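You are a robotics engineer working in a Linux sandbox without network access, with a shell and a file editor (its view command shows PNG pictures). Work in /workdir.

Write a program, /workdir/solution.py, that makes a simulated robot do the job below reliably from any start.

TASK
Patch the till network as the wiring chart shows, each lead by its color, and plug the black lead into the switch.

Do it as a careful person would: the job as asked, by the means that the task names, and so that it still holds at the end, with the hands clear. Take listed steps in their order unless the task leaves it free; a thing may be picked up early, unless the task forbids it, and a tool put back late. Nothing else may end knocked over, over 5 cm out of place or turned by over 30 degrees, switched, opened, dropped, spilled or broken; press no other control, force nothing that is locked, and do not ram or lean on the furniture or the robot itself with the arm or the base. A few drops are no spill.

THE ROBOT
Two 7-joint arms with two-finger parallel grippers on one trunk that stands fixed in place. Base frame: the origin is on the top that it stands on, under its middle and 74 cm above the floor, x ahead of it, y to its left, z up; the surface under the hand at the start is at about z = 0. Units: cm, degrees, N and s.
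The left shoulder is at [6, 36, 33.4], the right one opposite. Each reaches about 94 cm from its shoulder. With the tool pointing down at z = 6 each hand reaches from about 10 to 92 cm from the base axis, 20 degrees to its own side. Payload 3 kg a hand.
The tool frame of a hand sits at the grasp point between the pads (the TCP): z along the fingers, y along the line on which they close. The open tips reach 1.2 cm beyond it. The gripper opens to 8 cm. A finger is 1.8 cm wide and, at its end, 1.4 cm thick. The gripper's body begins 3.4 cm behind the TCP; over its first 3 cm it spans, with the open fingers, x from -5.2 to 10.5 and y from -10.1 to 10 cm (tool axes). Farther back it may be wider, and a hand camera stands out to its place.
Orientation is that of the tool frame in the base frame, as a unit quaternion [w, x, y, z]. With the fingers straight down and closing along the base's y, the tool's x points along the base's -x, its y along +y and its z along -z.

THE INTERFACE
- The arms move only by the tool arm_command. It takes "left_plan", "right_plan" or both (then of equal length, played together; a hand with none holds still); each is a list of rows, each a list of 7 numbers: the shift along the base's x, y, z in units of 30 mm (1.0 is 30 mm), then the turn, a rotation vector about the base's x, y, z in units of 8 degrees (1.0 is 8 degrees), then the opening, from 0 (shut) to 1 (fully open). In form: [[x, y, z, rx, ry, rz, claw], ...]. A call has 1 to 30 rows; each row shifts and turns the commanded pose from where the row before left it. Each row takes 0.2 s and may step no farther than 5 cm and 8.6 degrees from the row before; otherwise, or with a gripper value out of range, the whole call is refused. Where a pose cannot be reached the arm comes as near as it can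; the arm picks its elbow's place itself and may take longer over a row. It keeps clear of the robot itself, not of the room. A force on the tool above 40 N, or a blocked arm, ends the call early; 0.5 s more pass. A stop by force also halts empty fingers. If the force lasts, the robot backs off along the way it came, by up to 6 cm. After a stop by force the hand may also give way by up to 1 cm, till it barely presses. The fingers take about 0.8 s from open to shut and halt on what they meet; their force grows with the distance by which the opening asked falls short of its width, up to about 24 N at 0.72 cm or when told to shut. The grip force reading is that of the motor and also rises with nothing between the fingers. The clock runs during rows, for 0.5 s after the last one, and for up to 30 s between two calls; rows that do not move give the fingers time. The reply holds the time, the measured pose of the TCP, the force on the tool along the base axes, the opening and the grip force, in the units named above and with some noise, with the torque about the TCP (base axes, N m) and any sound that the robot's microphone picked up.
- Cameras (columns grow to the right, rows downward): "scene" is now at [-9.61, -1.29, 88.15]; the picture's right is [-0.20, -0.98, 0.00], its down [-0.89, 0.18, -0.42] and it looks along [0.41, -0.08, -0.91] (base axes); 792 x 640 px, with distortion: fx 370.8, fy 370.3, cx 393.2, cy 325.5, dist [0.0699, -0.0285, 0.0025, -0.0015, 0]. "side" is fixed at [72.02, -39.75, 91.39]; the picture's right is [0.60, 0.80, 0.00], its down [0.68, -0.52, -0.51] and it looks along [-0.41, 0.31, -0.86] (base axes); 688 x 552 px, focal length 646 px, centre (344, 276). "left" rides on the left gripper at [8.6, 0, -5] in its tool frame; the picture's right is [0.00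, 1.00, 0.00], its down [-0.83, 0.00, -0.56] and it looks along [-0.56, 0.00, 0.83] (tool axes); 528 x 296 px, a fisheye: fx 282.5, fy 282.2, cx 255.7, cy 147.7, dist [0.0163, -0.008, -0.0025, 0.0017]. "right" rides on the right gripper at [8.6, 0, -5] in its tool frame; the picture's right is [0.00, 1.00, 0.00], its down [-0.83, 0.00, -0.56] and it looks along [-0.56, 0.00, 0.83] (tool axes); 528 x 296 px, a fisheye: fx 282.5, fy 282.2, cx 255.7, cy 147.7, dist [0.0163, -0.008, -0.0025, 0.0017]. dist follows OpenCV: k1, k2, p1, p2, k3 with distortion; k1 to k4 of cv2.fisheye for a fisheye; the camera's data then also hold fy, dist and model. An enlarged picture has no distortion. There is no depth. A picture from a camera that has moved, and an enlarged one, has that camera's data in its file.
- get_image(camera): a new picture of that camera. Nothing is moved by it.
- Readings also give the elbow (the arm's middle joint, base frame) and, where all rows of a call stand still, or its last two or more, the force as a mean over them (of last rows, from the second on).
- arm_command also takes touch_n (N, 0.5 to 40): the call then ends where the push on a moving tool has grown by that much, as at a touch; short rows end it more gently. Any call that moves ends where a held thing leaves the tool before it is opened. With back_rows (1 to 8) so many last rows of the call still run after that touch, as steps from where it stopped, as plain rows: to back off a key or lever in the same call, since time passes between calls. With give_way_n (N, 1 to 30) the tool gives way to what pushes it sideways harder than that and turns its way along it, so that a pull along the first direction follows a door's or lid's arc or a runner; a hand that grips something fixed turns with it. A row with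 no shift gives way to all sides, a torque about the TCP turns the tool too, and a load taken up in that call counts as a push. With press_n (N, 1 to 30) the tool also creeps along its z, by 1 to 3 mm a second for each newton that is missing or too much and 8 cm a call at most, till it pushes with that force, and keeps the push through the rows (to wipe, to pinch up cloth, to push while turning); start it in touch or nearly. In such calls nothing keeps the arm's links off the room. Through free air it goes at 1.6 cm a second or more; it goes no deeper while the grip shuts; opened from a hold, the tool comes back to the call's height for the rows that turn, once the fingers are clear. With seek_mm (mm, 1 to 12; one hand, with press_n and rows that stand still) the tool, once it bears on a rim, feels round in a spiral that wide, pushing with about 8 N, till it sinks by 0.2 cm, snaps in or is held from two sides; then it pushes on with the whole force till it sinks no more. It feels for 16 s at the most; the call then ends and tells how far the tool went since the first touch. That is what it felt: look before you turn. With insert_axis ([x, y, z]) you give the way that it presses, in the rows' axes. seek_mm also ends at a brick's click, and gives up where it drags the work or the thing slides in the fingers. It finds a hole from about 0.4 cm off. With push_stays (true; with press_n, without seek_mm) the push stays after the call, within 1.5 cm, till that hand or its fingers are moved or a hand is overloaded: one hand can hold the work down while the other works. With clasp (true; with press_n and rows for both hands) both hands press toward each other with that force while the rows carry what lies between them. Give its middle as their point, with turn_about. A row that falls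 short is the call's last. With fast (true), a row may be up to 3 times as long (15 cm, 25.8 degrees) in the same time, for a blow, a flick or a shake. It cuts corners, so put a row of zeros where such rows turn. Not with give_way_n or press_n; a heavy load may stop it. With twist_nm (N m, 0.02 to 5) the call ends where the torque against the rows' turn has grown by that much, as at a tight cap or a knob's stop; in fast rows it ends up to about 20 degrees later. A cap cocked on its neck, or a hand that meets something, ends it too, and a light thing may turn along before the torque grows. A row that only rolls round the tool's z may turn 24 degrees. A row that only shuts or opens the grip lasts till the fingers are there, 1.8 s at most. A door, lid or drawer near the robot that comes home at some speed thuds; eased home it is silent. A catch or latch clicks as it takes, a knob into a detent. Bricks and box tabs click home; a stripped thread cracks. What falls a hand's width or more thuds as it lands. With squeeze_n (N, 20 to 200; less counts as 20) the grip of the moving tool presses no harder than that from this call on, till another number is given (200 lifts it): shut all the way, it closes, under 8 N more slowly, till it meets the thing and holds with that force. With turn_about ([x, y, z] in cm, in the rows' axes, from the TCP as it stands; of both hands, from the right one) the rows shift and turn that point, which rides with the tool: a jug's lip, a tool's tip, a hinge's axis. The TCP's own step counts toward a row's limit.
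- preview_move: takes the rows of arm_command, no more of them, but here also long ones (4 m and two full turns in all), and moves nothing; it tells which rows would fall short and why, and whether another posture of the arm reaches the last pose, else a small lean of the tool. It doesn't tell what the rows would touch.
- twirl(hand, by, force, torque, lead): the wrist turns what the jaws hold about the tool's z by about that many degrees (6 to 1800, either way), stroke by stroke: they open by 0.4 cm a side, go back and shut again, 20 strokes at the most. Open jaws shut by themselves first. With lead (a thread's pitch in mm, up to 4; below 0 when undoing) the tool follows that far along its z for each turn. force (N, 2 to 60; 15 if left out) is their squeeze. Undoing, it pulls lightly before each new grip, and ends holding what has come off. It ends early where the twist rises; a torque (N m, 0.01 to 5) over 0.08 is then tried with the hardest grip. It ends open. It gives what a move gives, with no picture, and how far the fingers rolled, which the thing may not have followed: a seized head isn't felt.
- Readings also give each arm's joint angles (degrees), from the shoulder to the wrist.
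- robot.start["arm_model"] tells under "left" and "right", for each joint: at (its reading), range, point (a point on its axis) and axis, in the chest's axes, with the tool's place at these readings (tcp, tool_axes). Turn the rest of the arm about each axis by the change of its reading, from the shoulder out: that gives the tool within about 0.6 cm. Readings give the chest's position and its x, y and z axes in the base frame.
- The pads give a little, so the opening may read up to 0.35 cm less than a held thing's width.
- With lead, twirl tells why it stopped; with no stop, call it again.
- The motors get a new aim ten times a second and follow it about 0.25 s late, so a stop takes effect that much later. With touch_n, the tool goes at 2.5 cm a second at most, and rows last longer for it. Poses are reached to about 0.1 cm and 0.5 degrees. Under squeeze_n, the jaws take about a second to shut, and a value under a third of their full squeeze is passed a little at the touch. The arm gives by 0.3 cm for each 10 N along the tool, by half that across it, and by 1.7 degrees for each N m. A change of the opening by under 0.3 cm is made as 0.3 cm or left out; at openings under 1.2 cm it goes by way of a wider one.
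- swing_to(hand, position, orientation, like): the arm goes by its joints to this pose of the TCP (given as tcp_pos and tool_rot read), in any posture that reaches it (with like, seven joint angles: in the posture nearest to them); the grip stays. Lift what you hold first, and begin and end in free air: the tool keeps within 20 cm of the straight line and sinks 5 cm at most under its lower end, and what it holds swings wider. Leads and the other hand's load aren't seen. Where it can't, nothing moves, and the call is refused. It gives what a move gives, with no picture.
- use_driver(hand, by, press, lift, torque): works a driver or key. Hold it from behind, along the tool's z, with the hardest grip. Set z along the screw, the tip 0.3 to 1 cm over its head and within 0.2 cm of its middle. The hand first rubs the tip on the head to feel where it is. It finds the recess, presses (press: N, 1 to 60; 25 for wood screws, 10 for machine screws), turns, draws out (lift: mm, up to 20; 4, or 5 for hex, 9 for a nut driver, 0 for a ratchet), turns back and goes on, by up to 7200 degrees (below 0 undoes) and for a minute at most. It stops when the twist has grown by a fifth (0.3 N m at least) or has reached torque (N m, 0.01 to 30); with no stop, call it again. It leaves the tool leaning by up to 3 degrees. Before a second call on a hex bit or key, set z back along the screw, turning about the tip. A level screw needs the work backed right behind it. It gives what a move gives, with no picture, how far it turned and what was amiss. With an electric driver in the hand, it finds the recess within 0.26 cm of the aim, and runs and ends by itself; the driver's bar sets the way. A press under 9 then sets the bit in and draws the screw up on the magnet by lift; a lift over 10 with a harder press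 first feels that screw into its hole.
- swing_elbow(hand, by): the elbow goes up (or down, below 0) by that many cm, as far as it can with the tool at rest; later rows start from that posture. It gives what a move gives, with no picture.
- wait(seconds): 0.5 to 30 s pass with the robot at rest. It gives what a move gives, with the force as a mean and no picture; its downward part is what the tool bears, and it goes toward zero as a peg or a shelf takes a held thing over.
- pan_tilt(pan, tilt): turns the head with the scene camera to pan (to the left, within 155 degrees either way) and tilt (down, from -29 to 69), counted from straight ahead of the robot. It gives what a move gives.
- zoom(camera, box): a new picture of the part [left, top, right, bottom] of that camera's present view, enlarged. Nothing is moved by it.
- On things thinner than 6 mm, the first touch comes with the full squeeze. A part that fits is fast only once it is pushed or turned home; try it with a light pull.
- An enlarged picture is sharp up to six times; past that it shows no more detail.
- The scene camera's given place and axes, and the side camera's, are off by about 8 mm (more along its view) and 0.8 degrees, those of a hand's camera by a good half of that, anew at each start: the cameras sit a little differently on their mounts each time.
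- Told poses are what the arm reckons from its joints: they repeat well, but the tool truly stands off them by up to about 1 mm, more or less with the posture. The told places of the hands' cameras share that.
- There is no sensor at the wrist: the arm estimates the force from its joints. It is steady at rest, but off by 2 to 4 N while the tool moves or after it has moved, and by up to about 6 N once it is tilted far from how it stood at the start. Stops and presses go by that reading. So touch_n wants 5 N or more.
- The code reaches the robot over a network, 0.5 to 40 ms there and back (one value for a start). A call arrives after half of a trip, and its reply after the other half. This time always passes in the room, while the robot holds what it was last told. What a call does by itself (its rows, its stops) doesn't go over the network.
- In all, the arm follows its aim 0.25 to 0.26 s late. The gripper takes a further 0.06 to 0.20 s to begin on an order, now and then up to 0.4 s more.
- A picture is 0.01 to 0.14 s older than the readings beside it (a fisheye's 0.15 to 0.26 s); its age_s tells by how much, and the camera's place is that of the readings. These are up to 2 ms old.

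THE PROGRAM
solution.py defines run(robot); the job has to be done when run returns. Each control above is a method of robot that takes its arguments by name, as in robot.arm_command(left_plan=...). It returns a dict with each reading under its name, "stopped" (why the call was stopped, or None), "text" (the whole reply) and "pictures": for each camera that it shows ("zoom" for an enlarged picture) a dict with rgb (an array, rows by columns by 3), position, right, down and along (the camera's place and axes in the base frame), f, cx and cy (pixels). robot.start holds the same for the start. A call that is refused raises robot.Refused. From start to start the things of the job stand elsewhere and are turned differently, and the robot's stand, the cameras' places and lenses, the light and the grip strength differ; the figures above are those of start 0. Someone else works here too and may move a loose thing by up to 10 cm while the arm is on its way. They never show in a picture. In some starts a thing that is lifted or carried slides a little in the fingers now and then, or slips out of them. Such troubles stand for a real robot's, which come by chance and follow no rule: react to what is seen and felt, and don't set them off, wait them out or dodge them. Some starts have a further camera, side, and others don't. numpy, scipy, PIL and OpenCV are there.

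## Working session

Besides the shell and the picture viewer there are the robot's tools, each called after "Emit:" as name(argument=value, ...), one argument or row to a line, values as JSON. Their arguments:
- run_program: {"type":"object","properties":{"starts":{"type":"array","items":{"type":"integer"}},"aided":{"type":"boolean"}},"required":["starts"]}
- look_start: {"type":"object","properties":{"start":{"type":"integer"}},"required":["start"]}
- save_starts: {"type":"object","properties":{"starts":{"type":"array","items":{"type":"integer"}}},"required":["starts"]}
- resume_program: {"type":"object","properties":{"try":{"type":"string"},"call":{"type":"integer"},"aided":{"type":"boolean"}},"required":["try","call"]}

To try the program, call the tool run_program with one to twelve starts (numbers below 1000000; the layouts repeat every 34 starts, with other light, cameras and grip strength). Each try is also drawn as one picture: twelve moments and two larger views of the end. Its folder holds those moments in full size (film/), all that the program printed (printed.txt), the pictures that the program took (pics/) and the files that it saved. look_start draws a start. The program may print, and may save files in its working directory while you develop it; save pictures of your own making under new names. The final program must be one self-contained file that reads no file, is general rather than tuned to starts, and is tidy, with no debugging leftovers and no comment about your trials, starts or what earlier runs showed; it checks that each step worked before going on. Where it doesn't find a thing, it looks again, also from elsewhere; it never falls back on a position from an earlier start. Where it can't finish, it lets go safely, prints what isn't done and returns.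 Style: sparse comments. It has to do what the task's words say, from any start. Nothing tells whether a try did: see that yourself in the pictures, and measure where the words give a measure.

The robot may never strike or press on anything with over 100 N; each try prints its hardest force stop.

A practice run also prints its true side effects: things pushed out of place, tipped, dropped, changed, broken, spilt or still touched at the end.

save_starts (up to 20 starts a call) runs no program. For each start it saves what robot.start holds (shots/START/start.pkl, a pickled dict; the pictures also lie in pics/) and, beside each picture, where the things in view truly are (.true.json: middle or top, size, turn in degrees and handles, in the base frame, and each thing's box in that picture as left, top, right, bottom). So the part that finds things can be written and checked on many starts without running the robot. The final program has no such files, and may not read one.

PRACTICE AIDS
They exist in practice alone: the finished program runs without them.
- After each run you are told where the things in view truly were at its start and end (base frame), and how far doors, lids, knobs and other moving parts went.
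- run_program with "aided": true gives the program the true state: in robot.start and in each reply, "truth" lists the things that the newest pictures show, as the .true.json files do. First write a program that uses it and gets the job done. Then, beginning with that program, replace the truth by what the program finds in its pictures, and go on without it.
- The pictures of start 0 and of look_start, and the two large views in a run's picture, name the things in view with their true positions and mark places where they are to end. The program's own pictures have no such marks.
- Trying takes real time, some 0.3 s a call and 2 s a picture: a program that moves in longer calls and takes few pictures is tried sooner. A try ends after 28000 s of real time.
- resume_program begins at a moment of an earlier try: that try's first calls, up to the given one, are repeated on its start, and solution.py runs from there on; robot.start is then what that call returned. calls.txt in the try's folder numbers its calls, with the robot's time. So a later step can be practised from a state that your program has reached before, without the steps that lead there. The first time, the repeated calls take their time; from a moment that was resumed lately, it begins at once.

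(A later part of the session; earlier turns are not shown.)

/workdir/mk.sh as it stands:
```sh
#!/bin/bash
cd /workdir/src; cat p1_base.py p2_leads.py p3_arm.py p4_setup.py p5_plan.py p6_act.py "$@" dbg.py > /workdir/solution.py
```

```bash
cd /workdir; cat src/p5_plan.py
```

```text
    # ------------------------------------------------------------ planning

    def clear(self, hands, opening, margin=0.2):
        """Whether the hand in each of these poses keeps off the board's boxes and the robot's feet."""
        points = apply(frame(hands), np.r_[HAND_POINTS, finger_points(opening)])
        x, y, z = np.moveaxis(points, -1, 0)
        hit = np.zeros(x.shape, bool)
        for x0, x1, y0, y1, top in SOLIDS:
            hit |= (x > x0 - margin) & (x < x1 + margin) & (y > y0 - margin) & (y < y1 + margin) & (z < top + 0.15)
        for foot, radius in ((pose(), 5.6), *((pose(*arm.shoulder), 10.4) for arm in self.arms)):
            middle = self.arms[0].to_board(foot)
            hit |= (x - middle[0]) ** 2 + (y - middle[1]) ** 2 < radius ** 2
        return ~hit.any(-1) & (z[..., :len(HAND_POINTS)].min(-1) > 1.7)

    @staticmethod
    def stand(spots, yaw, pitch, roll, opening, floor):
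        """Hand poses whose fingers straddle the spots, with their lowest corner at the floor's height."""
        hands = pose(0, 0, 0, yaw, pitch, roll)
        T = frame(hands)
        hands[:, 2] = floor - apply(T, finger_points(opening))[..., 2].min(1)
        up = T[:, :3, 2]
        hands[:, :2] = spots[..., :2] + up[:, :2] * ((hands[:, 2] - spots[..., 2]) / up[:, 2])[:, None]
        return hands

    @staticmethod
    def winding(yaw, port):
        """The yaw from which turning to the port bends the cable the natural way, without a loop."""
        middle = 0 if port == POWER else 90 if port in OUTLETS else -90
        return middle + wrap(yaw - middle)

    def serves(self, arm, port):
        return arm.strain(pose(*self.ports[port]) + pose([-3.8, -1.6], 0, [3, 0.6])).max() < 1

    def plug_grasps(self, plug, port, others):
        """Ways to take the plug by its sides."""
        spot = apply(frame(plug.pose), [GRIP_X, 0, 0]) + [0, 0, 0.25]
        lift = np.clip(spot[2] - 0.95, 0, 3)
        for opening in (3.0, 2.2):
            flip, pitch, roll, floor = combinations([0, 180], [0, 7, 14, -10, -20, -30], [0, 5, -5, 9, -9, 13, -13, 16, -16],
                                                    np.array([0.13, 0.4, 0.65, 0.85]) + lift)
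            hands = self.stand(spot, self.winding(plug.pose[3], port) + flip, pitch, roll, opening, floor)
            bite = spot[2] + 0.45 - apply(frame(hands), [[0, -0.75, -1.2], [0, 0.75, -1.2]])[..., 2].max(1)
            level = pose(*spot, hands[:, 3])
            width = opening / 2 + 1.5
            free = covered(others, level[:1], 0.8) + np.where(floor > 0.6, covered(others[others[:, 2] > 0], level[:1], width),
                                                             covered(others, level[:1], width)) < 3
            cost = 3 * np.clip(1.1 - bite, 0, 1) + np.abs(roll) / 8 + np.abs(pitch) / 10 + 0.7 * (opening < 3)
            yield 'plug', opening, hands, np.where(free & (bite > 0.36), cost, np.inf), (flip == 0) & (pitch > -15)

    def cable_grasps(self, plug, others):
        """Ways to pinch the cable, to move a plug that cannot be taken where it lies."""
        steps = np.arange(plug.hidden + 3, min(len(plug.cable) - 3, plug.hidden + 60), 2)
        if len(steps):
            spots = np.c_[plug.cable[steps], np.full(len(steps), 0.3)]
            yaws = bearing(plug.cable[steps - 2] - plug.cable[steps + 2])
            free = covered(others, pose(*spots.T, yaws), 2.6) < 3
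            n, flip, pitch, roll = combinations(np.arange(len(steps)), [0, 180], [0, 12, -12, -25], [0, 5, -5])
            hands = self.stand(spots[n], yaws[n] + flip, pitch, roll, 2.0, 0.06)
            cost = 6 + np.abs(steps[n] - plug.hidden - 5) / 7 + flip / 180 + np.abs(pitch) / 8 + np.abs(roll) / 3
            yield 'cable', 2.0, hands, np.where(free[n], cost, np.inf), False

    def drag_grasps(self, plug, others):
        """Ways to press on a plug that lies by the board and slide it out."""
        if plug.pose[0] > -11:
            along, back, yaw, pitch = combinations([-1.25, -0.6, -1.9], [0, 0.35, 0.7], [0, 25, -25], [5, 10, 15])
            spots = apply(frame(plug.pose), np.c_[along, 0 * along, 0 * along]) + np.c_[-back, 0 * back, 0 * back + 0.7]
            hands = self.stand(spots, yaw, pitch, 0, 0.0, spots[:, 2] - 0.05)
            crowd = covered(others[others[:, 2] > 0], hands, 1.5)
            cost = 8 + np.abs(along + 1.25) + 2 * back + np.abs(yaw) / 25 + pitch / 10 + np.minimum(crowd / 10, 6)
            yield 'drag', 0.0, hands, cost, False

    def misgiving(self, arm, kind, hands):
        """Extra cost of hand poses that are like ones tried before."""
        cost = np.zeros(len(hands))
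        for grasp, weight in self.history:
            if grasp.arm is arm and grasp.kind == kind:
                apart = norm(hands[:, :2] - grasp.hand[:2], axis=1) / 4 + np.abs(wrap(hands[:, 3] - grasp.hand[3])) / 90
                cost += weight * np.clip(1.3 - apart, 0, 1)
        return cost

    def grasps(self, plug, port, marks):
        """Every way found to get at the plug, cheapest first."""
        others, found = without(marks, plug), []
        ways = [*self.cable_grasps(plug, others)]
        if not plug.hidden:
            ways += [*self.plug_grasps(plug, port, others), *self.drag_grasps(plug, others)]
        for kind, opening, hands, cost, forward in ways:
            cost = np.where(self.clear(hands, opening), cost, np.inf)
            for arm in self.arms:
                for turn in (0, 360, -360):
                    wound = hands + pose(yaw=turn)
                    direct = forward & np.full(len(hands), turn == 0 and self.serves(arm, port))
                    effort = arm.effort(wound)
                    total = cost + 4 * (kind == 'plug') * ~direct + 20 * np.clip(effort - 0.9, 0, 1)
                    total += np.where(effort < 1, self.misgiving(arm, kind, wound), np.inf)
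                    found += [Grasp(total[n], kind, arm, wound[n], opening, direct[n], plug, port)
                              for n in np.argsort(total)[:12] if np.isfinite(total[n])]
        return sorted(found, key=lambda grasp: grasp.cost)

    def anchor(self, plug, port):
        """The lead's other end, and how far the plug can get from it; no limit if that end is loose."""
        if plug.colour == 'black':
            return SUPPLY_EXIT[:2], BLACK_LENGTH - 8
        for other in set(self.wiring[plug.colour]) & self.plugged - {port}:
            return self.ports[other][:2] + [-8, 0], PATCH_LENGTH - 8
        far = plug.cable[-1] - plug.pose[:2]
        return plug.pose[:2] + far * PATCH_LENGTH / norm(far), np.inf

    def destinations(self, grasp):
        """Hand poses, best first, that lay the held lead down so that its plug is easy to take."""
        plug, port, arm = grasp.plug, grasp.port, grasp.arm
        others = without(self.marks, plug)[::2]
        xs, ys, turns = np.arange(-33, -3, 2.0), np.arange(-58, 21, 2.0), np.arange(-120, 121, 15.0)
        x, y, turn = combinations(xs, ys, turns)
        places = pose(x, y, 0, plug.pose[3] + turn)
        takes = pose(*(places[:, :2] + GRIP_X * heading(places[:, 3])).T, 1.35, self.winding(places[:, 3], port))
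        easy = self.clear(takes, 3.0)
        easy &= np.any([(a.effort(takes) < 0.96) & (self.misgiving(a, 'plug', takes) < 2.5) & self.serves(a, port)
                        for a in self.arms], 0)
        easy[easy] = covered(others, takes[easy], 3.0) < 2
        room = ndi.uniform_filter(easy.reshape(len(xs), len(ys), -1).astype(float), 3, mode='nearest').ravel()

        anchor, limit = self.anchor(plug, port)
        before, after = plug.pose[:2] - anchor, places[:, :2] - anchor
        distance, lever = norm(after - before, axis=1), grasp.hand[:2] - plug.pose[:2]
        cost = (8 * ~easy + 10 * (1 - room) + 0.15 * distance + 10 * (distance + np.abs(turn) / 10 < 3)
                + 0.15 * np.clip(norm(before) - norm(after, axis=1), 0, None)
                + 0.04 * np.abs(turn - wrap(bearing(after) - bearing(before)))
                + 0.5 * np.clip(np.abs(y + 20) - 34, 0, None) + 0.2 * np.clip(np.abs(x + 12) - 4, 0, None))
        # A plug far from the fingers follows only a pull.
        cost += max(norm(lever) - 7, 0) * (np.abs(turn) / 100 + 0.03 * (distance - (after - before) @ lever / norm(lever)))

        offset = apply(frame(pose(yaw=turn)), [np.r_[lever, 0]])[:, 0, :2]
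        hands = pose(*(places[:, :2] + offset).T, grasp.hand[2], grasp.hand[3] + turn, *grasp.hand[4:])
        usable = norm(after, axis=1) <= max(limit, norm(before))
        usable &= (arm.effort(hands) < 1) & self.clear(hands, 3.0)
        order = np.flatnonzero(usable)[np.argsort(cost[usable])][:200]
        order = order[np.argsort(cost[order] + 3 * (covered(others, hands[order], 2.6) > 1))]
        DBG('destinations', [(places[n][[0, 1, 3]], round(cost[n], 1), easy[n], round(room[n], 2)) for n in order[:2]])
        return hands[order[:6]]

    def choose(self, ends):
        """The next grasp: a lead that is half done comes first, then the one nearest the board."""
        def urgency(colour):
            nearest = max(plug.pose[0] for plug, _ in ends if plug.colour == colour)
            return not self.plugged & set(self.wiring[colour]), -nearest

        order = sorted({plug.colour for plug, _ in ends}, key=urgency)
        options = []
        for plug, port in ends:
            for grasp in self.grasps(plug, port, self.marks)[:1]:
                anchor, limit = self.anchor(plug, port)
                shove = PATCH_LENGTH - 8 - norm(self.ports[port][:2] + [-8, 0] - anchor) if np.isinf(limit) else 0
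                options.append((grasp.cost + 8 * order.index(plug.colour) + 0.2 * max(shove, 0)
                                + 3 * (port in SWITCH) + 6 * bool(plug.hidden), grasp))
                DBG('   option', round(options[-1][0], 1), plug.colour, port, plug.pose[[0, 1, 3]], grasp.kind, grasp.arm.name, grasp.hand, grasp.opening, grasp.direct)
        return min(options, key=lambda option: option[0])[1] if options else None
```

```bash
cd /workdir; cat src/p6_act.py; cat src/dbg.py
```

```text
    # ------------------------------------------------------------ looking

    def survey(self, view, colours, known):
        """Adds the loose plugs that the picture shows to the known ones. Gives each with the port it belongs in."""
        bench = Bench(view, (-42, 4), (-72, 26), 0.15, self.plugged_colours())
        self.marks = np.r_[self.marks, bench.marks] if known else bench.marks
        return [end for colour in colours
                for end in self.loose_ends(view, bench, colour, [plug for plug, _ in known if plug.colour == colour])]

    def loose_ends(self, view, bench, colour, known):
        empty = [port for port in self.wiring[colour] if port not in self.plugged]
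        seated = [self.ports[port] for port in self.wiring[colour] if port in self.plugged]
        plugs = [plug for plug in known if not plug.hidden]
        plugs += [plug for plug in bench.plugs(colour)
                  if all(norm(plug.pose[:2] - view.behind(port, 0.6)) > 1.5 for port in seated)
                  and all(norm(plug.pose[:2] - other.pose[:2]) > 3 for other in plugs)]
        plugs = (plugs + [plug for plug in known if plug.hidden])[:len(empty)]
        if len(plugs) == len(empty) - 1:
            exits = [*(port + [TAIL, 0, 0] for port in seated), SUPPLY_EXIT]
            cable = plugs[0].cable if plugs else bench.trace(colour, view.behind(exits[0], 0.6), 180)
            if len(cable) > 14:
                plugs.append(bench.hidden_end(colour, cable))
        plugs.sort(key=lambda plug: -plug.pose[1])
        if len(plugs) < len(empty) and plugs and plugs[0].pose[1] < plugs[0].cable[-1][1]:
            empty = empty[1:]
        return list(zip(plugs, empty))

    def plugged_colours(self):
        return {colour for colour, ports in self.wiring.items() if self.plugged & set(ports)}

    def shows_plugged(self, view, colour, port):
        mask = (tint(view.rgb, colour) > 0).astype(np.float32)
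        spine = block(np.linspace(-2.2, -0.4, 6), [-0.4, 0, 0.4], [0.6])
        tries = self.ports[port] + block([-0.6, -0.3, 0, 0.3], np.linspace(-0.9, 0.9, 7), [0])[:, None] + spine
        return ndi.map_coordinates(mask, np.moveaxis(view.project(tries), -1, 0)[::-1], order=0).mean(1).max() > 0.8

    def overview(self):
        """The scene camera's picture of the bench, with the record of plugged ports brought up to date."""
        self.park()
        view = self.scene_zoom(block([-34, 8], [20, -66], [0]))
        self.plugged = {port for colour, ports in self.wiring.items() for port in ports
                        if self.shows_plugged(view, colour, port)}
        self.home &= self.plugged
        return view

    def next_grasp(self, view, colours):
        """Chooses from the scene camera's picture, and looks with the hands where that shows too little."""
        ends = self.survey(view, colours, [])
        grasp, lookouts = self.choose(ends), self.lookouts()
        while lookouts:
            wanted = self.plugged_colours() & set(colours) | {grasp.plug.colour} if grasp else colours
            missing = {port for colour in wanted for port in self.wiring[colour]} - self.plugged
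            missing -= {port for plug, port in ends if not plug.hidden}
            if not missing:
                break
            guesses = [plug.pose[:2] for plug, port in ends if port in missing] or [self.ports[min(missing)][:2]]
            arm, station = lookouts.pop(np.argmin([norm(spot[:2] - guesses[0]) for _, spot in lookouts]))
            try:
                arm.travel(arm.shaft(station), 8.0)
                ends = self.survey(arm.look(WIDE).above_fingers(), colours, ends)
            except (Trouble, self.robot.Refused) as trouble:
                print(trouble)
            arm.park()
            grasp = self.choose(ends)
        return grasp

    def lookouts(self):
        """Poses from which each hand's camera sees the bench before its own shoulder, and the middle."""
        return [(arm, spot) for arm in self.arms for spot in (
            arm.to_board(pose(*(arm.shoulder[:2] + [30, 5 * arm.side]), TRAVEL_Z, -170 * arm.side)),
            pose(-8, -21 + 14 * arm.side, TRAVEL_Z))]

    def look_again(self, grasp, zoom):
        """Plans the grasp afresh from the hand's own picture."""
        arm, plug = grasp.arm, grasp.plug
        view = arm.look(zoom)
        x, y = grasp.hand[:2]
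        bench = Bench(view.above_fingers(), (x - 11, x + 11), (y - 11, y + 11), 0.1, self.plugged_colours())
        if grasp.kind == 'cable':
            cable = bench.centred(plug.colour, plug.cable)
            if cable is None:
                raise Trouble(f'the {plug.colour} cable is no longer there')
            plug = Plug(plug.colour, plug.pose + pose(*(cable[0] - plug.cable[0])), cable, plug.hidden)
        else:
            near = [p for p in bench.plugs(plug.colour) if norm(p.pose[:2] - plug.pose[:2]) < 7]
            if not near:
                raise Trouble(f'the {plug.colour} plug is no longer there')
            seen = min(near, key=lambda p: norm(p.pose[:2] - plug.pose[:2]))
            place, match = fit_plug(view, plug.colour, seen.pose, [1, 1, 0.08, 15, 3, 4])
            DBG('   fit', seen.pose, place, match, TRUTH(self, plug.colour, frame(place)))
            cable = plug.cable if norm(place[:2] - plug.pose[:2]) < 2 else seen.cable
            plug = Plug(plug.colour, place if match > 0.4 else seen.pose, np.r_[seen.cable, cable[len(seen.cable):]])
        options = [g for g in self.grasps(plug, grasp.port, bench.marks)
                   if g.arm is arm and g.kind == grasp.kind and abs(g.hand[3] - grasp.hand[3]) < 100
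                   and (g.kind != 'cable' or norm(g.hand[:2] - grasp.hand[:2]) < 4)]
        for option in options[:4]:
            if arm.can([backed(option.hand, 6), option.hand]):
                DBG('   plan', option.kind, option.hand, option.opening, option.cost)
                return option
        raise Trouble(f'the {plug.colour} lead cannot be taken that way')

    def held_pose(self, arm, colour, guess):
        """The pose of the plug in the hand's frame."""
        view = arm.look(HELD)
        shifts = [pose(), pose(-0.5), pose(0.5), pose(pitch=15), pose(pitch=-15), pose(z=-0.5), pose(1.0), pose(-1.0)]
        held, match = fit_plug(view.placed(inv(frame(arm.at)) @ view.T), colour, guess * [1, 0, 1, 0, 1, 1],
                               [0.3, 0.1, 0.2, 1.5, 6, 5], shifts, sides=colour != 'black')
        DBG('   held', held, match, arm.reading('gripper_width'), coords(frame(arm.at) @ frame(held)), TRUTH(self, colour, frame(arm.at) @ frame(held)))
        if match < 0.35:
            raise Trouble(f'the {colour} plug is not seen in the hand')
        return held

    # ------------------------------------------------------------ handling

    def take(self, grasp):
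        """Brings the fingers down round the lead, looking twice on the way. Gives the grasp as made."""
        arm = grasp.arm
        arm.travel(backed(grasp.hand, 12), grasp.opening)
        grasp = self.look_again(grasp, DOWN)
        arm.go(backed(grasp.hand, 6), opening=grasp.opening, rest=2)
        grasp = self.look_again(grasp, CLOSE)
        arm.go(backed(grasp.hand, 3), opening=grasp.opening, step=2)
        aim = grasp.hand + np.r_[(arm.aim - arm.at)[:3], 0, 0, 0]
        for _ in range(2):
            if not arm.move(aim, step=0.5, touch_n=12) or arm.force[2] > 6:
                break
        miss = arm.at - grasp.hand
        DBG('   down', miss, arm.force)
        if miss[2] > 0.3 or norm(miss[:2]) > 0.5:
            raise Trouble(f'the fingers did not get down to the {grasp.plug.colour} lead')
        return grasp

    def handle(self, grasp):
        grasp = self.take(grasp)
        arm, colour = grasp.arm, grasp.plug.colour
        if grasp.kind == 'drag':
            return self.drag(grasp)
        arm.move(opening=0.0)
        width = float(arm.reading('gripper_width'))
        DBG('   width', width)
        if not (1.2 < width < 1.75 if grasp.kind == 'plug' else 0.12 < width < 0.75):
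            arm.move(opening=grasp.opening)
            raise Trouble(f'the fingers did not close on the {colour} {grasp.kind} alone')
        held = coords(inv(frame(arm.at)) @ frame(grasp.plug.pose))
        raised = backed(arm.aim, 2)
        arm.go(raised, np.r_[raised[:2], max(CARRY_Z, raised[2]), raised[3:]], step=1, rest=2)
        if grasp.direct:
            return self.insert(grasp, self.held_pose(arm, colour, held))
        self.lay_down(grasp)

    def drag(self, grasp):
        arm = grasp.arm
        pressed = arm.aim - pose(z=0.3)
        arm.move(pressed, step=0.3)
        distance = np.clip(grasp.plug.pose[0] + 6.5, 5, 7)
        arm.move(pressed - pose(distance), step=0.7)

    def lay_down(self, grasp):
        arm = grasp.arm
        for hand in [*self.destinations(grasp), grasp.hand]:
            path = [np.r_[hand[:2], CARRY_Z, hand[3:]], hand + pose(z=2)]
            if arm.can(path + [hand]):
                break
        arm.go(*path, step=1.5)
        arm.move(hand + pose(z=0.05), step=0.5, touch_n=12)
        arm.move(opening=grasp.opening + 0.4)

    def let_go(self, arm):
        """Sets down whatever the hand still holds, away from the boxes, and lifts the hand clear."""
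        if arm.opening == 0 and arm.reading('gripper_width') > 0.12:
            here = arm.aim
            away = pose(min(here[0], -12), here[1], max(here[2], 3), here[3])
            arm.move(np.r_[away[0], here[1:]], away, step=1.5)
            arm.move(away * [1, 1, 0, 1, 1, 1] + pose(z=1.6), step=0.5, touch_n=10)
        if arm.opening == 0 and arm.reading('gripper_width') > 0.12:
            arm.move(opening=3.0)

    # ------------------------------------------------------------ plugging

    def hand_for(self, held, colour, port, gap, pitch, z=0.0):
        """The hand's pose that points the held plug at the port, its tip that far before the face."""
        nose = BLACK_NOSE if colour == 'black' else PATCH_NOSE
        tip = frame(pose(*self.ports[port]) + pose(-gap, 0, z, 0, pitch))
        return coords(tip @ frame(pose(-nose)) @ inv(frame(held)))

    def entry_pitch(self, arm, held, colour, port):
        """The least slant at which the hand can push the plug home as it holds it; None if there is none."""
        if held[2] < -1.7 or not 0.9 < held[0] < 2.8 or abs(held[5]) > 17:
            return None
        depth = BLACK_NOSE if colour == 'black' else PATCH_NOSE
        for pitch in (0, 3, -3, 6, -6, 9):
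            hands = np.array([self.hand_for(held, colour, port, gap, pitch) for gap in (-depth, 0.8)])
            if self.clear(hands[:1], 1.5, 0.05)[0] and arm.strain(hands).max() < 1.03:
                return pitch
        return None

    def carry(self, grasp, held):
        """Brings the plug before its port, nose up as its hanging cable would have it."""
        arm, colour, port = grasp.arm, grasp.plug.colour, grasp.port
        pitch = self.entry_pitch(arm, held, colour, port)
        for gap in (3.5, 2.0, 1.0) if pitch is not None else ():
            before = self.hand_for(held, colour, port, gap, min(CARRY_PITCH, 20 + held[4]))
            tipped = np.r_[arm.aim[:4], before[4:]]
            path = [tipped, np.r_[before[:2], CARRY_Z, before[3:]]]
            if arm.can(path + [self.hand_for(held, colour, port, x, pitch) for x in (gap, -1.3)]):
                arm.go(*path, step=2, rest=2 * (colour == 'black'))
                return gap
        return None

    def insert(self, grasp, held):
        arm, colour, port = grasp.arm, grasp.plug.colour, grasp.port
        gap = self.carry(grasp, held)
        if gap is None:
            return self.lay_down(grasp)
        above = arm.aim
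        for rise in (0, -0.35, 0.35, 0):
            arm.go(self.hand_for(held, colour, port, gap, self.entry_pitch(arm, held, colour, port)), step=1, rest=2)
            held = self.held_pose(arm, colour, held)
            pitch = self.entry_pitch(arm, held, colour, port)
            if pitch is None:
                arm.go(above, step=1)
                return self.lay_down(grasp)
            ready = self.hand_for(held, colour, port, 0.5, pitch, rise)
            arm.go(ready - pose(0.4), step=0.5, rest=1)
            arm.go(arm.aim + (ready - arm.at), step=0.25, rest=1)
            snapped = self.push(arm)
            depth = (arm.at - ready)[0] - 0.5
            DBG('   depth', depth, 'pitch', pitch, snapped, arm.at - ready, arm.force, TRUTH(self, colour, frame(arm.at) @ frame(held)))
            if snapped or depth > 0.75:
                if snapped:
                    self.home.add(port)
                arm.move(opening=2.6)
                return None
            arm.go(arm.aim - pose(1.3), step=0.5)
        raise Trouble(f'the {colour} plug does not go into {PORT_NAMES[port]}')

    def push(self, arm):
        """Pushes the held plug home, feeling for the opening; tells whether it was heard to snap in."""
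        arm.move(rest=5, press_n=27, seek_mm=3, insert_axis=frame(self.board)[:3, 0].tolist())
        DBG('   push', [l for l in self.reply['text'].split('\n') if 'went' in l])
        return 'heard' in self.reply['text'] and ('snap' in self.reply['text'] or 'click' in self.reply['text'])

    def press_home(self, colour, port):
        """Takes a plug that sits in its port again and pushes it all the way in."""
        arm = min(self.arms, key=lambda a: a.strain(pose(*self.ports[port]) - pose(4)))
        hover = pose(*self.ports[port]) + pose(-1.5, 0, 6)
        arm.travel(hover, 2.6)
        place, match = fit_plug(arm.look(CLOSE), colour, pose(*self.ports[port]), [1, 0.2, 0.1, 3, 4, 3],
                                [pose(), pose(-0.6), pose(-1.1)])
        DBG('   in port', place - pose(*self.ports[port]), match)
        if match < 0.35:
            raise Trouble(f'the {colour} plug does not sit in {PORT_NAMES[port]}')
        grip = pose(place[0] + GRIP_X, place[1], place[2] + 0.6)
        arm.go(backed(grip, 3))
        if arm.move(grip, step=0.5, touch_n=12) and arm.at[2] > grip[2] + 0.3:
            raise Trouble(f'the fingers did not get round the plug in {PORT_NAMES[port]}')
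        arm.move(opening=0.0)
        start = arm.at[0]
        if self.push(arm) or place[0] + arm.at[0] - start > self.ports[port][0] - 0.25:
            self.home.add(port)
        arm.move(opening=2.6)

    # ------------------------------------------------------------ the whole job

    def prepare(self):
        for arm in self.arms:
            arm.move(np.r_[arm.aim[:2], max(arm.aim[2], PARK_Z), arm.aim[3:]])
        self.park()
        self.locate_board()
        self.read_wiring()
        self.calibrate()

    def step(self, tries):
        """Does one thing towards the job; False when nothing is left that can be done."""
        view = self.overview()
        DBG('plugged', self.plugged, 'home', self.home)
        todo = [c for c in COLOURS if not self.home >= set(self.wiring[c]) and tries[c] < 8]
        todo = [c for c in todo if c != 'black'] or todo
        if not todo:
            return False
        for colour in todo:
            for port in set(self.wiring[colour]) & self.plugged - self.home:
                tries[colour] += 1
                self.press_home(colour, port)
                return True
        grasp = self.next_grasp(view, todo)
        if grasp is None:
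            tries.update({colour: 5 for colour in todo})
            return True
        DBG('DO', grasp.plug.colour, grasp.port, grasp.kind, grasp.arm.name, grasp.hand, grasp.direct)
        tries[grasp.plug.colour] += 1
        self.history.append((grasp, 5.0))
        self.handle(grasp)
        self.history[-1] = grasp, 0.0 if grasp.port in self.home else 2.0
        return True

    def work(self):
        tries, going = Counter(), True
        for _ in range(70):
            try:
                going = self.step(tries)
            except (Trouble, self.robot.Refused) as trouble:
                print(f'{trouble}; looking again')
                for arm in self.arms:
                    self.let_go(arm)
            if not going:
                break


def run(robot):
    job = Job(robot)
    try:
        job.prepare()
        job.work()
    except (Trouble, robot.Refused) as trouble:
        print(f'Stopped: {trouble}')
    if job.wiring is None:
        print('Not done: no lead is plugged in')
        return
    undone = [f'{colour} in {PORT_NAMES[port]}' for colour, ports in job.wiring.items()
              for port in ports if port not in job.home]
    print('Not done: ' + ', '.join(undone) if undone else 'All leads are plugged in as the chart shows.')


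import pickle as _pickle, time as _time
np.set_printoptions(precision=2, suppress=True, linewidth=200)
class _Proxy:
    def __init__(s, r): s._r = r; s.start = r.start; s.Refused = r.Refused; s.log = [('start', {}, r.start)]; s.t = 0
    def __getattr__(s, n):
        def f(**k):
            try: r = getattr(s._r, n)(**k)
            except s.Refused as e:
                s.log.append((n, k, str(e))); print('   REFUSED', n, e); raise
            s.log.append((n, k, r)); s.t = r.get('time_s', s.t)
            if r.get('stopped') or 'heard' in r.get('text', ''): print('   #', len(s.log) - 1, str(r.get('stopped'))[:110].split('; the comm')[0], [l for l in r['text'].split('\n') if 'heard' in l])
            return r
        return f
_P = [None]
def DBG(*a): print(f'[{len(_P[0].log)-1} {_P[0].t:.0f}s]' if _P[0] else '', *[np.round(x, 3) if isinstance(x, (float, np.floating)) else x for x in a])
def TRUTH(job, colour=None, near=None):
    for n, k, r in _P[0].log[::-1]:
        if isinstance(r, dict) and r.get('truth'):
            t = r['truth']; t = t['things'] if isinstance(t, dict) else t
            out = []
            for x in t:
                if 'plug' in x['name'] and (colour is None or x['name'].startswith(colour)):
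                    yaw = x['yaw'] + 90; c = np.array(x['centre'], float); c[:2] += (0.7 if 'black' in x['name'] else 0.6) * heading(yaw)
                    out.append((x['name'].split()[0], np.r_[apply(inv(frame(job.board)), c), wrap(yaw - job.board[3]), x['tilt'] - 90]))
            if near is not None and out: v = coords(near); p = min((p for _, p in out), key=lambda p: norm(p[:3] - v[:3])); return f'err {wrap(v[:5] - p)}'
            return out
    return []
_run = run
def run(robot):
    p = _P[0] = _Proxy(robot); t = _time.time(); c = _time.process_time()
    try: _run(p)
    finally:
        if getattr(robot, 'replay', False) is not True: _pickle.dump(p.log, open('log.pkl', 'wb'))
        print('real', round(_time.time() - t), 'cpu', round(_time.process_time() - c), 'calls', len(p.log))
```

View /workdir/start0/pics/000_scene.png

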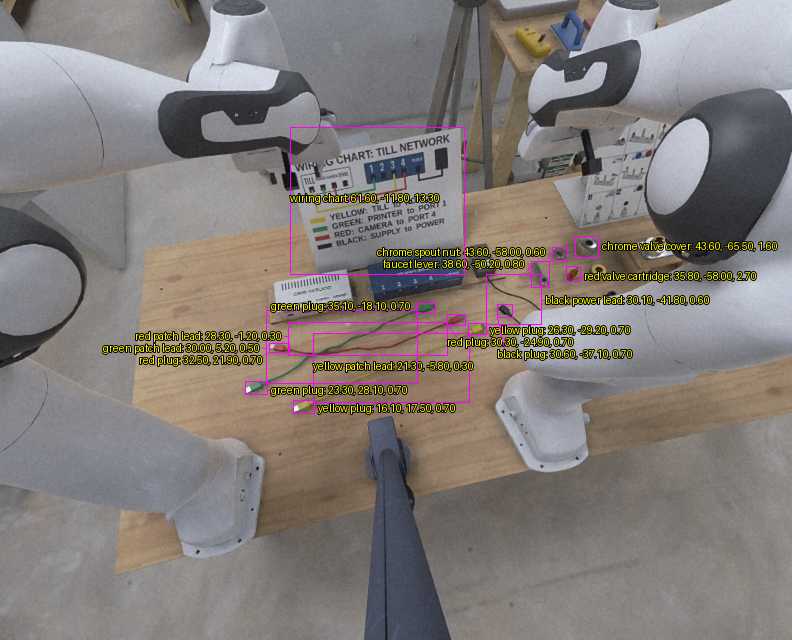

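```bash
cd /workdir; ls runs; ls runs/014_start0; grep -v option runs/014_start0/printed.txt | cut -c1-220; cat tmp/rp.py; cat tmp/show.py; cat tmp/ed.py; cat tmp/replay.py; cat tmp/util.py; nproc
```

```text
003_start0
004_start0
005_start0
006_start0
007_start0
008_start11
008_start27
008_start7
008_start8
009_start11
009_start27
009_start7
009_start8
010_start1
011_start0
012_start0
013_start0
014_start0
calls.txt
film
film.png
log.pkl
pics
printed.txt
solution.py
[24 26s] adjust 17 17 0.002 [39.49 17.06 -0.01 -0.03  0.    0.  ] [-0.01  0.01 -0.01] [-0.    0.   -0.   -0.    0.   -0.    0.33  0.28 -0.63  0.38  0.29  0.03] 0.014
[39 49s] adjust 33 33 0.002 [39.52 17.03 -0.01 -0.03  0.    0.  ] [-0.01  0.02  0.  ] [ 0.23 -0.41 -0.69  0.19  0.1   0.31  0.31  0.3  -0.61  0.38  0.27  0.03] 0.026
[43 56s] scene fix 8 [ 0.14 -0.04 -0.28  0.49  0.    0.57] 0.42
[44 56s] plugged set() home set()
[44 56s] DO green 1 plug right [-15.72   9.94   1.51 102.68  14.     0.  ] True
[49 68s]    fit [-16.55  12.23   0.7  104.21   0.     0.  ] [-16.39  11.57   0.74 104.35  -1.91   1.61] 0.895 err [-0.02 -0.08  0.02  0.32 -1.91]
[50 68s]    plan plug [-15.96   9.88   1.6  104.35  14.     0.  ] 3.0 6.543
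[52 69s]    fit [-16.59  12.47   0.7  103.18   0.     0.  ] [-16.41  11.6    0.69 103.52  -1.31   0.72] 1.0 err [-0.04 -0.04 -0.02 -0.5  -1.31]
[53 69s]    plan plug [-15.97   9.78   2.06 103.52  14.     0.  ] 3.0 8.103
[55 72s]    down [ 0.04 -0.    0.03  0.08 -0.17  0.07] [-0.6 -0.6 -0.3]
[56 73s]    width 1.42
[58 75s]    held [  1.53   0.02  -1.67   0.3  -10.82   0.22] 1.0 1.42 [-16.28  11.13   5.26 103.91   3.09   0.12] err [-0.01 -0.01  0.14 -0.12  3.09]
[62 80s]    held [ 1.76 -0.08 -1.86  0.02 -8.85  0.64] 0.97 1.41 [-4.61 -4.55  3.32 -0.08  1.82  0.41] err [ 0.1  -0.02 -0.1  -0.11  0.82]
[63 81s] destinations [(array([-9.  , 12.  , 88.52]), np.float64(1.5), np.True_, np.float64(1.0)), (array([-11.  ,  10.  , 103.52]), np.float64(2.2), np.True_, np.float64(0.93))]
[71 96s] plugged set() home set()
[71 96s] DO green 1 plug right [-8.74 10.52  1.33 90.    0.    0.  ] True
[76 104s]    fit [-8.98 12.42  0.7  89.17  0.    0.  ] [-9.   12.05  0.72 89.06 -4.19  1.8 ] 0.982 err [ 0.02 -0.01 -0.09  0.04  0.81]
[77 104s]    plan plug [-9.03 10.46  1.99 89.06  0.    0.  ] 3.0 6.05
[79 106s]    fit [-9.   12.55  0.7  89.31  0.    0.  ] [-8.99 12.03  0.68 88.42 -5.42  0.6 ] 1.0 err [ 0.03 -0.03 -0.13 -0.61 -0.42]
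the green lead cannot be taken that way; looking again
[83 115s] plugged set() home set()
[83 115s] DO green 1 plug left [ -8.68  10.66   1.71  90.19 -10.     5.  ] True
[87 123s]    fit [-9.02 12.07  0.7  89.27  0.    0.  ] [-9.   11.89  0.66 88.93 -3.32  1.8 ] 0.973 err [ 0.02 -0.18 -0.15 -0.09  1.68]
the green lead cannot be taken that way; looking again
[90 128s] plugged set() home set()
[90 128s] DO green 1 plug right [-8.68 10.53  1.33 89.55  0.    0.  ] True
[95 137s]    fit [-8.98 12.36  0.7  88.82  0.    0.  ] [-9.01 12.02  0.72 89.13 -5.2   2.35] 0.964 err [ 0.   -0.05 -0.09  0.1  -0.2 ]
[96 137s]    plan plug [-9.04 10.42  1.5  89.13  0.    0.  ] 3.0 10.0
[98 138s]    fit [-9.02 12.61  0.7  89.31  0.    0.  ] [-9.01 12.04  0.68 88.33 -5.04  0.45] 1.0 err [ 0.01 -0.03 -0.13 -0.69 -0.04]
the green lead cannot be taken that way; looking again
[102 147s] plugged set() home set()
[102 147s] DO green 1 plug left [ -8.68  10.51   1.58 -90.38   0.    -5.  ] False
[106 155s]    fit [-8.96 11.73  0.7  88.75  0.    0.  ] [-8.96 11.63  0.68 88.83  2.54  0.21] 0.824 err [ 0.05 -0.43 -0.13 -0.19  7.54]
[107 155s]    plan plug [ -8.93  10.04   1.58 -91.17   0.    -5.  ] 3.0 10.829
[109 157s]    fit [-9.01 11.67  0.7  89.51  0.    0.  ] [-8.97 11.42  0.67 88.62  3.74 -1.64] 0.819 err [ 0.04 -0.64 -0.14 -0.41  8.74]
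[110 157s]    plan plug [ -8.94   9.83   1.58 -91.38   0.    -5.  ] 3.0 10.923
[112 160s]    down [ 0.03 -0.07  0.07  0.18 -0.19  0.05] [-0.1 -0.8  1.3]
[113 161s]    width 1.42
[114 163s] destinations [(array([-15.  ,   4.  , 103.62]), np.float64(2.6), np.True_, np.float64(1.0)), (array([-15.  ,   4.  ,  88.62]), np.float64(3.1), np.True_, np.float64(0.96))]
[122 176s] plugged set() home set()
[122 176s] DO green 1 plug right [-14.48   3.17   1.33 104.64   0.     0.  ] True
[127 184s]    fit [-15.32   5.07   0.7  105.73   0.     0.  ] [-15.23   4.73   0.74 105.88  -2.94   1.83] 1.0 err [-0.05 -0.01  0.02  0.85 -0.94]
[128 184s]    plan plug [-14.79   3.19   1.97 105.88   0.     0.  ] 3.0 6.05
[130 186s]    fit [-15.34   5.21   0.7  105.41   0.     0.  ] [-15.21   4.77   0.68 105.15  -2.42   0.23] 1.0 err [-0.04  0.02 -0.03  0.13 -0.42]
[131 186s]    plan plug [-14.8    3.22   1.9  105.15   0.     0.  ] 3.0 6.05
[133 190s]    down [ 0.02  0.02 -0.    0.24  0.02  0.16] [ 0.3  1.1 -0.6]
[134 190s]    width 1.42
[136 192s]    held [ 1.67 -0.03 -1.19  0.03 -3.45  0.25] 1.0 1.42 [-15.2    4.78   5.34 104.93  -3.43   0.41] err [-0.02  0.04 -0.07 -0.1  -1.43]
[140 198s]    held [ 1.75 -0.1  -1.19 -0.2  -2.52  2.33] 1.0 1.42 [-4.68 -4.46  3.42 -0.41  0.92  2.01] err [ 0.04 -0.12  0.01 -0.43 -0.08]
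   # 143 stopped in row 5 (right hand): it sank and bears again, or is held from two sides ['heard: snap']
[143 207s]    push ['the right tool went since the first touch: [1.14, -0.03, 0.1]']
[143 207s]    depth 1.465 pitch 0 True [ 1.96 -0.01  0.05 -0.29 -3.31  0.85] [-1.4  0.6 -0.8] err [ 0.11 -0.07 -0.07 -0.28 -3.31]
[148 215s] plugged {8, 1} home {1}
[148 215s] DO green 4 drag left [ -2.55 -43.     2.62   0.     5.     0.  ] False
[153 225s]    fit [ -1.99 -43.91   0.7  -66.62   0.     0.  ] [ -2.24 -43.85   0.74 -68.48  -1.33  -4.98] 0.991 err [-0.06 -0.06  0.02 -0.5  -1.33]
[154 225s]    plan drag [ -2.8  -42.68   2.69   0.     5.     0.  ] 0.0 13.5
[156 227s]    fit [ -1.94 -43.92   0.7  -66.67   0.     0.  ] [ -2.2  -43.85   0.73 -68.09  -0.03   0.15] 1.0 err [-0.03 -0.07  0.01 -0.12 -0.03]
[157 227s]    plan drag [ -2.77 -42.69   2.65   0.     5.     0.  ] 0.0 13.5
[159 230s]    down [-0.01 -0.01  0.11  0.25 -0.18  0.22] [-1.2  0.9  3.4]
[165 242s] plugged {1} home {1}
[165 242s] DO red 2 plug right [-7.42  3.92  1.77 65.96  0.   -9.  ] True
[170 251s]    fit [-6.63  5.61  0.7  64.67  0.    0.  ] [-6.78  5.42  0.69 65.78 -2.35  0.33] 1.0 err [-0.01  0.01 -0.03 -0.24 -2.35]
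[171 251s]    plan plug [-7.56  4.02  1.82 65.78  0.   -9.  ] 3.0 7.328
[173 252s]    fit [-6.54  5.74  0.7  63.17  0.    0.  ] [-6.81  5.41  0.69 65.84 -0.5  -0.71] 0.991 err [-0.03 -0.01 -0.03 -0.19 -0.5 ]
[174 252s]    plan plug [-7.58  4.    1.77 65.84  0.   -9.  ] 3.0 7.328
[176 256s]    down [-0.03 -0.04 -0.03  0.03 -0.1   0.19] [ 2.1  1.2 -0.1]
[177 257s]    width 1.46
[179 259s]    held [ 1.67  0.03 -1.16  0.18 -0.88  3.36] 0.971 1.46 [-7.1   5.54  5.32 65.92 -1.   -5.45] err [-0.02  0.03 -0.09 -0.11 -1.  ]
[183 263s]    held [ 1.73 -0.06 -1.15 -0.23 -0.66  3.62] 1.0 1.46 [-4.78 -8.89  3.39 -0.56  0.28  0.31] err [ 0.04 -0.05 -0.02 -0.58 -0.72]
   # 186 stopped in row 5 (right hand): it sank and bears again, or is held from two sides ['heard: snap']
[186 274s]    push ['the right tool went since the first touch: [0.62, -0.03, 0.04]']
[186 274s]    depth 1.366 pitch 0 True [ 1.87 -0.01  0.05  0.63 -2.16  0.31] [-3.1  1.4  0.1] err [ 0.04 -0.07 -0.03 -0.39 -0.16]
[191 282s] plugged {1, 2} home {1, 2}
[191 282s] DO green 4 cable left [-10.56 -30.86   1.26 -64.33   0.     0.  ] False
[197 290s]    plan cable [-11.93 -27.13   1.26 -77.97   0.     0.  ] 2.0 10.2
[200 292s]    plan cable [-12.01 -26.13   1.26 -83.2    0.     0.  ] 2.0 9.714
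[202 295s]    down [-0.04  0.    0.02 -0.13 -0.    0.  ] [ 0.4 -0.9  2.1]
[203 296s]    width 0.43
[204 298s] destinations [(array([-11.  , -26.  , -73.33]), np.float64(8.6), np.True_, np.float64(0.74)), (array([-11.  , -28.  , -73.33]), np.float64(8.7), np.True_, np.float64(0.67))]
[212 312s] plugged {1, 2} home {1, 2}
[212 312s] DO red 7 plug left [-10.55 -39.66   1.33 -64.11   0.     0.  ] True
[217 320s]    fit [ -9.78 -41.2    0.7  -63.64   0.     0.  ] [ -9.96 -40.9    0.71 -64.89  -3.3   -2.07] 0.937 err [ 0.08 -0.02 -0.   -0.92 -3.3 ]
[218 320s]    plan plug [-10.64 -39.45   1.43 -64.89   0.     0.  ] 3.0 5.0
[220 322s]    fit [ -9.74 -41.39   0.7  -64.52   0.     0.  ] [ -9.95 -40.94   0.72 -64.44   0.54  -1.07] 1.0 err [ 0.09 -0.07  0.   -0.46  0.54]
[221 322s]    plan plug [-10.64 -39.5    1.33 -64.44   0.     0.  ] 3.0 5.0
[223 325s]    down [ 0.01  0.07 -0.06 -0.06 -0.    0.  ] [ 0.1 -1.4  2. ]
[224 326s]    width 1.46
[226 328s]    held [ 2.29  0.14 -1.19  0.7  -2.24  4.88] 0.883 1.46 [ -9.53 -41.44   5.28 -63.8   -2.24   4.88] err [ 0.4  -0.57 -0.63  0.18 -2.24]
[230 333s]    held [ 1.9  -0.12 -0.71 -0.36  2.31  1.45] 0.94 1.46 [ -5.24 -37.16   3.92  -0.72   4.54  -3.58] err [ 0.26 -0.12 -0.1   0.25  2.54]
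   # 233 stopped in row 5 (left hand): it sank and bears again, or is held from two sides ['heard: snap']
[233 342s]    push ['the left tool went since the first touch: [0.91, -0.02, -0.03]']
[233 342s]    depth 1.576 pitch 0 True [ 2.08 -0.09 -0.1  -0.16 -0.2   1.67] [-2.2 -0.2  0.3] err [ 0.26 -0.12 -0.12 -0.25  1.79]
[238 350s] plugged {1, 2, 7} home {1, 2, 7}
[238 350s] DO yellow 0 plug right [-22.9   -0.89   1.33 100.71   0.     0.  ] True
[243 358s]    fit [-23.53   1.31   0.7  100.92   0.     0.  ] [-23.5    1.15   0.54 101.28   0.36   0.66] 0.954 err [-0.07  0.1  -0.18  0.26  0.36]
[244 358s]    plan plug [-23.17  -0.49   1.43 101.28   7.     0.  ] 3.0 6.036
[246 360s]    fit [-23.58   1.65   0.7   99.83   0.     0.  ] [-23.48   1.01   0.69 100.94  -1.03   0.7 ] 1.0 err [-0.05 -0.04 -0.02 -0.09 -1.03]
[247 360s]    plan plug [-23.17  -0.62   1.45 100.94   7.     0.  ] 3.0 5.7
[249 363s]    down [ 0.08  0.04 -0.08  0.22 -0.07  0.06] [-1.3 -0.   0.4]
[250 364s]    width 1.44
[252 367s]    held [ 2.01 -0.02 -1.08  0.47 -2.44  0.24] 0.922 1.44 [-23.51   1.21   5.65 101.15   4.66   0.25] err [-0.08  0.46 -0.16  0.12  4.66]
[256 372s]    held [ 2.18 -0.09 -1.13  0.28 -0.99 -0.47] 0.97 1.44 [-4.69 -0.15  3.36 -0.15  1.41 -0.47] err [ 0.53 -0.12 -0.35 -0.18  5.41]
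   # 259 stopped in row 5 (right hand): it sank and bears again, or is held from two sides []
[259 379s]    push ['the right tool went since the first touch: [0.82, 0.03, -0.15]']
[259 379s]    depth 1.464 pitch 0 False [ 1.96  0.01 -0.24  0.31 -1.34 -0.25] [-0.3  2.5 -0.9] err [ 0.56 -0.06 -0.41  0.28  1.66]
[264 389s] plugged {0, 1, 2, 7} home {1, 2, 7}
[268 394s]    in port [-0.55  0.02  0.22  0.09 -1.66 -0.33] 1.0
   # 272 stopped in row 5 (left hand): it sank and bears again, or is held from two sides []
[272 405s]    push ['the left tool went since the first touch: [0.12, 0.07, 0.0]']
[276 411s] plugged {0, 1, 2, 7} home {1, 2, 7}
[280 416s]    in port [-0.45  0.02  0.13 -1.01 -3.24  0.19] 1.0
   # 284 stopped in row 5 (left hand): it sank and bears again, or is held from two sides ['heard: snap']
[284 425s]    push ['the left tool went since the first touch: [0.33, 0.05, 0.01]']
[288 431s] plugged {0, 1, 2, 7} home {0, 1, 2, 7}
[288 431s] DO yellow 6 plug left [-15.42 -37.04   1.33 -80.58   0.     0.  ] True
[293 439s]    fit [-15.23 -38.83   0.7  -81.62   0.     0.  ] [-15.27 -38.62   0.56 -81.92  -2.03  -0.65] 0.886 err [ 0.15 -0.09 -0.16  0.05 -2.03]
[294 439s]    plan plug [-15.49 -37.04   1.33 -81.92   0.     0.  ] 3.0 5.0
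[296 442s]    fit [-15.2  -39.08   0.7  -82.08   0.     0.  ] [-15.26 -38.55   0.72 -81.63   0.06  -0.6 ] 1.0 err [ 0.16 -0.02  0.01  0.35  0.06]
[297 442s]    plan plug [-15.49 -36.97   1.35 -81.63   0.     0.  ] 3.0 5.0
[299 445s]    down [ 0.02 -0.01 -0.01 -0.32  0.15 -0.17] [ 0.4 -0.2  1.2]
[300 446s]    width 1.46
[302 448s]    held [ 1.76  0.15 -0.69  0.13  2.04  0.46] 0.913 1.46 [-15.11 -38.68   5.82 -81.81   2.19   0.29] err [ 0.1  -0.25 -0.09  0.16  2.19]
[306 453s]    held [ 1.72 -0.12 -0.62 -0.61  9.99  1.65] 0.981 1.44 [ -4.81 -33.04   3.43  -0.64   7.93   1.28] err [ 0.2  -0.11  0.01 -0.67  2.93]
   # 309 stopped in row 5 (left hand): it sank and bears again, or is held from two sides ['heard: snap']
[309 464s]    push ['the left tool went since the first touch: [0.91, -0.08, -0.06]']
[309 464s]    depth 1.384 pitch 0 True [ 1.88 -0.15 -0.05  1.   -0.91  1.93] [-2.6 -0.   0.5] err [ 0.16 -0.16 -0.19 -0.36  1.08]
[314 473s] plugged {0, 1, 2, 6, 7} home {0, 1, 2, 6, 7}
[314 473s] DO black 8 plug right [ -9.44 -54.7    1.47  25.88 -10.     0.  ] True
[318 478s]    fit [ -7.98 -53.7    0.7   28.39   0.     0.  ] [ -8.14 -53.77   0.84  28.6    1.41  -0.34] 0.739 err [0.14 0.03 0.12 0.57 1.41]
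the black lead cannot be taken that way; looking again
[325 484s] plugged {0, 1, 2, 6, 7} home {0, 1, 2, 6, 7}
[325 484s] DO black 8 plug left [ -9.41 -54.68   1.47  25.63 -10.     0.  ] True
[330 493s]    fit [ -8.06 -53.77   0.7   28.18   0.     0.  ] [ -8.25 -53.84   0.85  28.6   -0.16   0.2 ] 0.741 err [ 0.03 -0.04  0.13  0.57 -0.16]
[331 493s]    plan plug [ -9.57 -54.56   1.62  28.6  -10.     0.  ] 3.0 7.561
[333 495s]    fit [ -7.87 -53.67   0.7   28.65   0.     0.  ] [ -8.22 -53.85   0.69  28.29  -4.03   0.34] 0.841 err [ 0.06 -0.05 -0.02  0.27 -4.03]
[334 495s]    plan plug [ -9.55 -54.57   1.57  28.29 -10.     0.  ] 3.0 7.571
[336 498s]    down [-0.03  0.04  0.    0.21  0.1   0.15] [ 0.1 -1.3  0.5]
[337 499s]    width 1.44
[339 501s]    held [ 1.64 -0.14 -0.53 -0.32  8.6   1.07] 0.958 1.44 [ -7.81 -53.78   5.68  28.16  -1.3    1.16] err [ 0.07 -0.07 -0.03  0.13 -1.3 ]
[343 507s]    held [ 1.7  -0.06 -0.56 -0.15 10.11  0.92] 0.92 1.44 [ -4.47 -42.71   3.38   0.22   1.51  -0.22] err [ 0.03 -0.08  0.07  0.19 -1.49]
   # 346 stopped in row 5 (left hand): it sank and bears again, or is held from two sides ['heard: snap']
[346 514s]    push ['the left tool went since the first touch: [0.59, 0.01, 0.08]']
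[346 514s]    depth 1.08 pitch 0 True [ 1.58 -0.03  0.07 -0.1  -2.06  0.67] [-2.5 -0.4  1. ] err [ 0.14 -0.07 -0.   -0.25 -2.06]
[351 523s] plugged {0, 1, 2, 6, 7, 8} home {0, 1, 2, 6, 7, 8}
Not done: green in PORT 1
real 642 cpu 39 calls 352
"""replay run up to call N; draws the last Bench"""
import sys; sys.path.insert(0,'tmp'); sys.path.insert(0,'.')
from replay import *
import solution as S
from solution import *
from util import *
import io, contextlib
run=sys.argv[1]; calls=list(map(int,sys.argv[2:])); ims=[]
r=Fake('runs/'+run,max(calls)+3)
B0=S.Bench.__init__; G0=S.Job.grasps
def binit(s,view,xs,ys,cell,pl): B0(s,view,xs,ys,cell,pl); s.im=view.sample(grid(np.arange(*xs,cell),np.arange(*ys,cell),[.6])[:,:,0])[0]; S.LAST=s
def grasps(job,plug,port,marks):
    g=G0(job,plug,port,marks)
    if r.i in calls:
        B=S.LAST; k=4 if B.cell<.12 else 2; im=cv2.resize(B.im,None,fx=k,fy=k); px=lambda p:(((np.array(p)[...,:2]-B.corner)/B.cell+.5)*k)[...,::-1].astype(np.int32)
        for m in without(marks,plug): cv2.circle(im,tuple(px(m)),1,(255,0,255) if m[2] else (0,0,255),-1)
        cv2.polylines(im,[px(plug.cable)],False,(255,255,255),1); cv2.arrowedLine(im,tuple(px(plug.pose)),tuple(px(plug.pose[:2]+1.3*heading(plug.pose[3]))),(0,0,0),2)
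        for x in g[:1]:
            cv2.polylines(im,[px(apply(frame(x.hand),[[-.9,y,-1.2] for y in (-x.opening/2-1.4,x.opening/2+1.4)]+[[.9,y,-1.2] for y in (x.opening/2+1.4,-x.opening/2-1.4)]))],True,(0,255,255),1)
        im=im[::-1,::-1].copy(); cv2.putText(im,f'{r.i} {plug.colour} {port}',(5,25),0,.9,(255,255,255),2); ims.append(im)
        print(r.i,plug.colour,port,[(round(x.cost,1),x.kind,x.arm.name,x.hand.round(1).tolist()) for x in g[:3]],file=sys.stderr)
    return g
S.Bench.__init__=binit; S.Job.grasps=grasps
try:
    with contextlib.redirect_stdout(io.StringIO()) as out: S.run(r)
except End: pass
print(out.getvalue()[-300:])
save('tmp/a.png',*ims,cols=min(3,len(ims)),w=1560//min(3,len(ims)))
import sys,pickle; sys.path.insert(0,'tmp'); sys.path.insert(0,'.')
from util import *
import solution as S
run=sys.argv[1]; L=pickle.load(open(f'runs/{run}/log.pkl','rb')); ims=[]
cols=int(sys.argv[2])
for a in sys.argv[3:]:
    i,_,c=a.partition(':'); r=L[int(i)][2]; im=list(r['pictures'].values())[0]['rgb'].copy()
    if c:
        m=(S.tint(im,c)>0).astype(np.uint8); cv2.drawContours(im,cv2.findContours(m,cv2.RETR_LIST,cv2.CHAIN_APPROX_NONE)[0],-1,(255,0,255),1)
    cv2.putText(im,i,(5,25),0,0.9,(255,255,255),2); ims.append(im)
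save('tmp/a.png',*ims,cols=cols,w=1560//cols)
def sub(path, a, b):
    path='/workdir/src/'+path; s=open(path).read(); assert s.count(a)>=1, (path,a); open(path,'w').write(s.replace(a,b))
def between(path, a, b, new):
    path='/workdir/src/'+path; s=open(path).read(); i=s.index(a); j=s.index(b,i) if b else len(s); open(path,'w').write(s[:i]+new+s[j:])
import pickle, sys, runpy, numpy as np
class Refused(Exception): pass
class End(BaseException): pass
class Fake:
    replay=True; Refused=Refused
    def __init__(s,run,upto=None):
        s.log=pickle.load(open(f'{run}/log.pkl','rb')); s.start=s.log[0][2]; s.i=0; s.upto=upto or len(s.log)-1
    def __getattr__(s,n):
        def f(**k):
            s.i+=1
            if s.i>s.upto: raise End()
            m,kk,r=s.log[s.i]
            if m!=n: print('DIVERGED at',s.i,m,n); raise End()
            if isinstance(r,str): raise Refused(r)
            return r
        return f
import json, cv2, numpy as np
def pic(S,f):
    j=json.load(open(f[:-4]+'.json')); j['rgb']=np.ascontiguousarray(cv2.imread(f)[...,::-1]); return S.View.of(j)
def save(f,*ims,cols=4,w=480):
    out=[]
    for im in ims:
        if im.ndim==2: im=np.repeat(im[...,None],3,2)
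        im=np.ascontiguousarray(np.clip(im,0,255).astype(np.uint8)); out.append(cv2.resize(im,(w,int(im.shape[0]*w/im.shape[1])),interpolation=cv2.INTER_AREA))
    rows=[]
    for i in range(0,len(out),cols):
        g=out[i:i+cols]; r=np.zeros((max(x.shape[0] for x in g),w*cols,3),np.uint8)
        for j,x in enumerate(g): r[:x.shape[0],j*w:(j+1)*w]=x
        rows.append(r)
    cv2.imwrite(f,np.vstack(rows)[...,::-1])
2
```

```bash
cd /workdir; ./mk.sh; diff solution.py runs/014_start0/solution.py && echo same; python tmp/show.py 014_start0 2 52:yellow 79:yellow 318:yellow 318:black
```

```text
same
```

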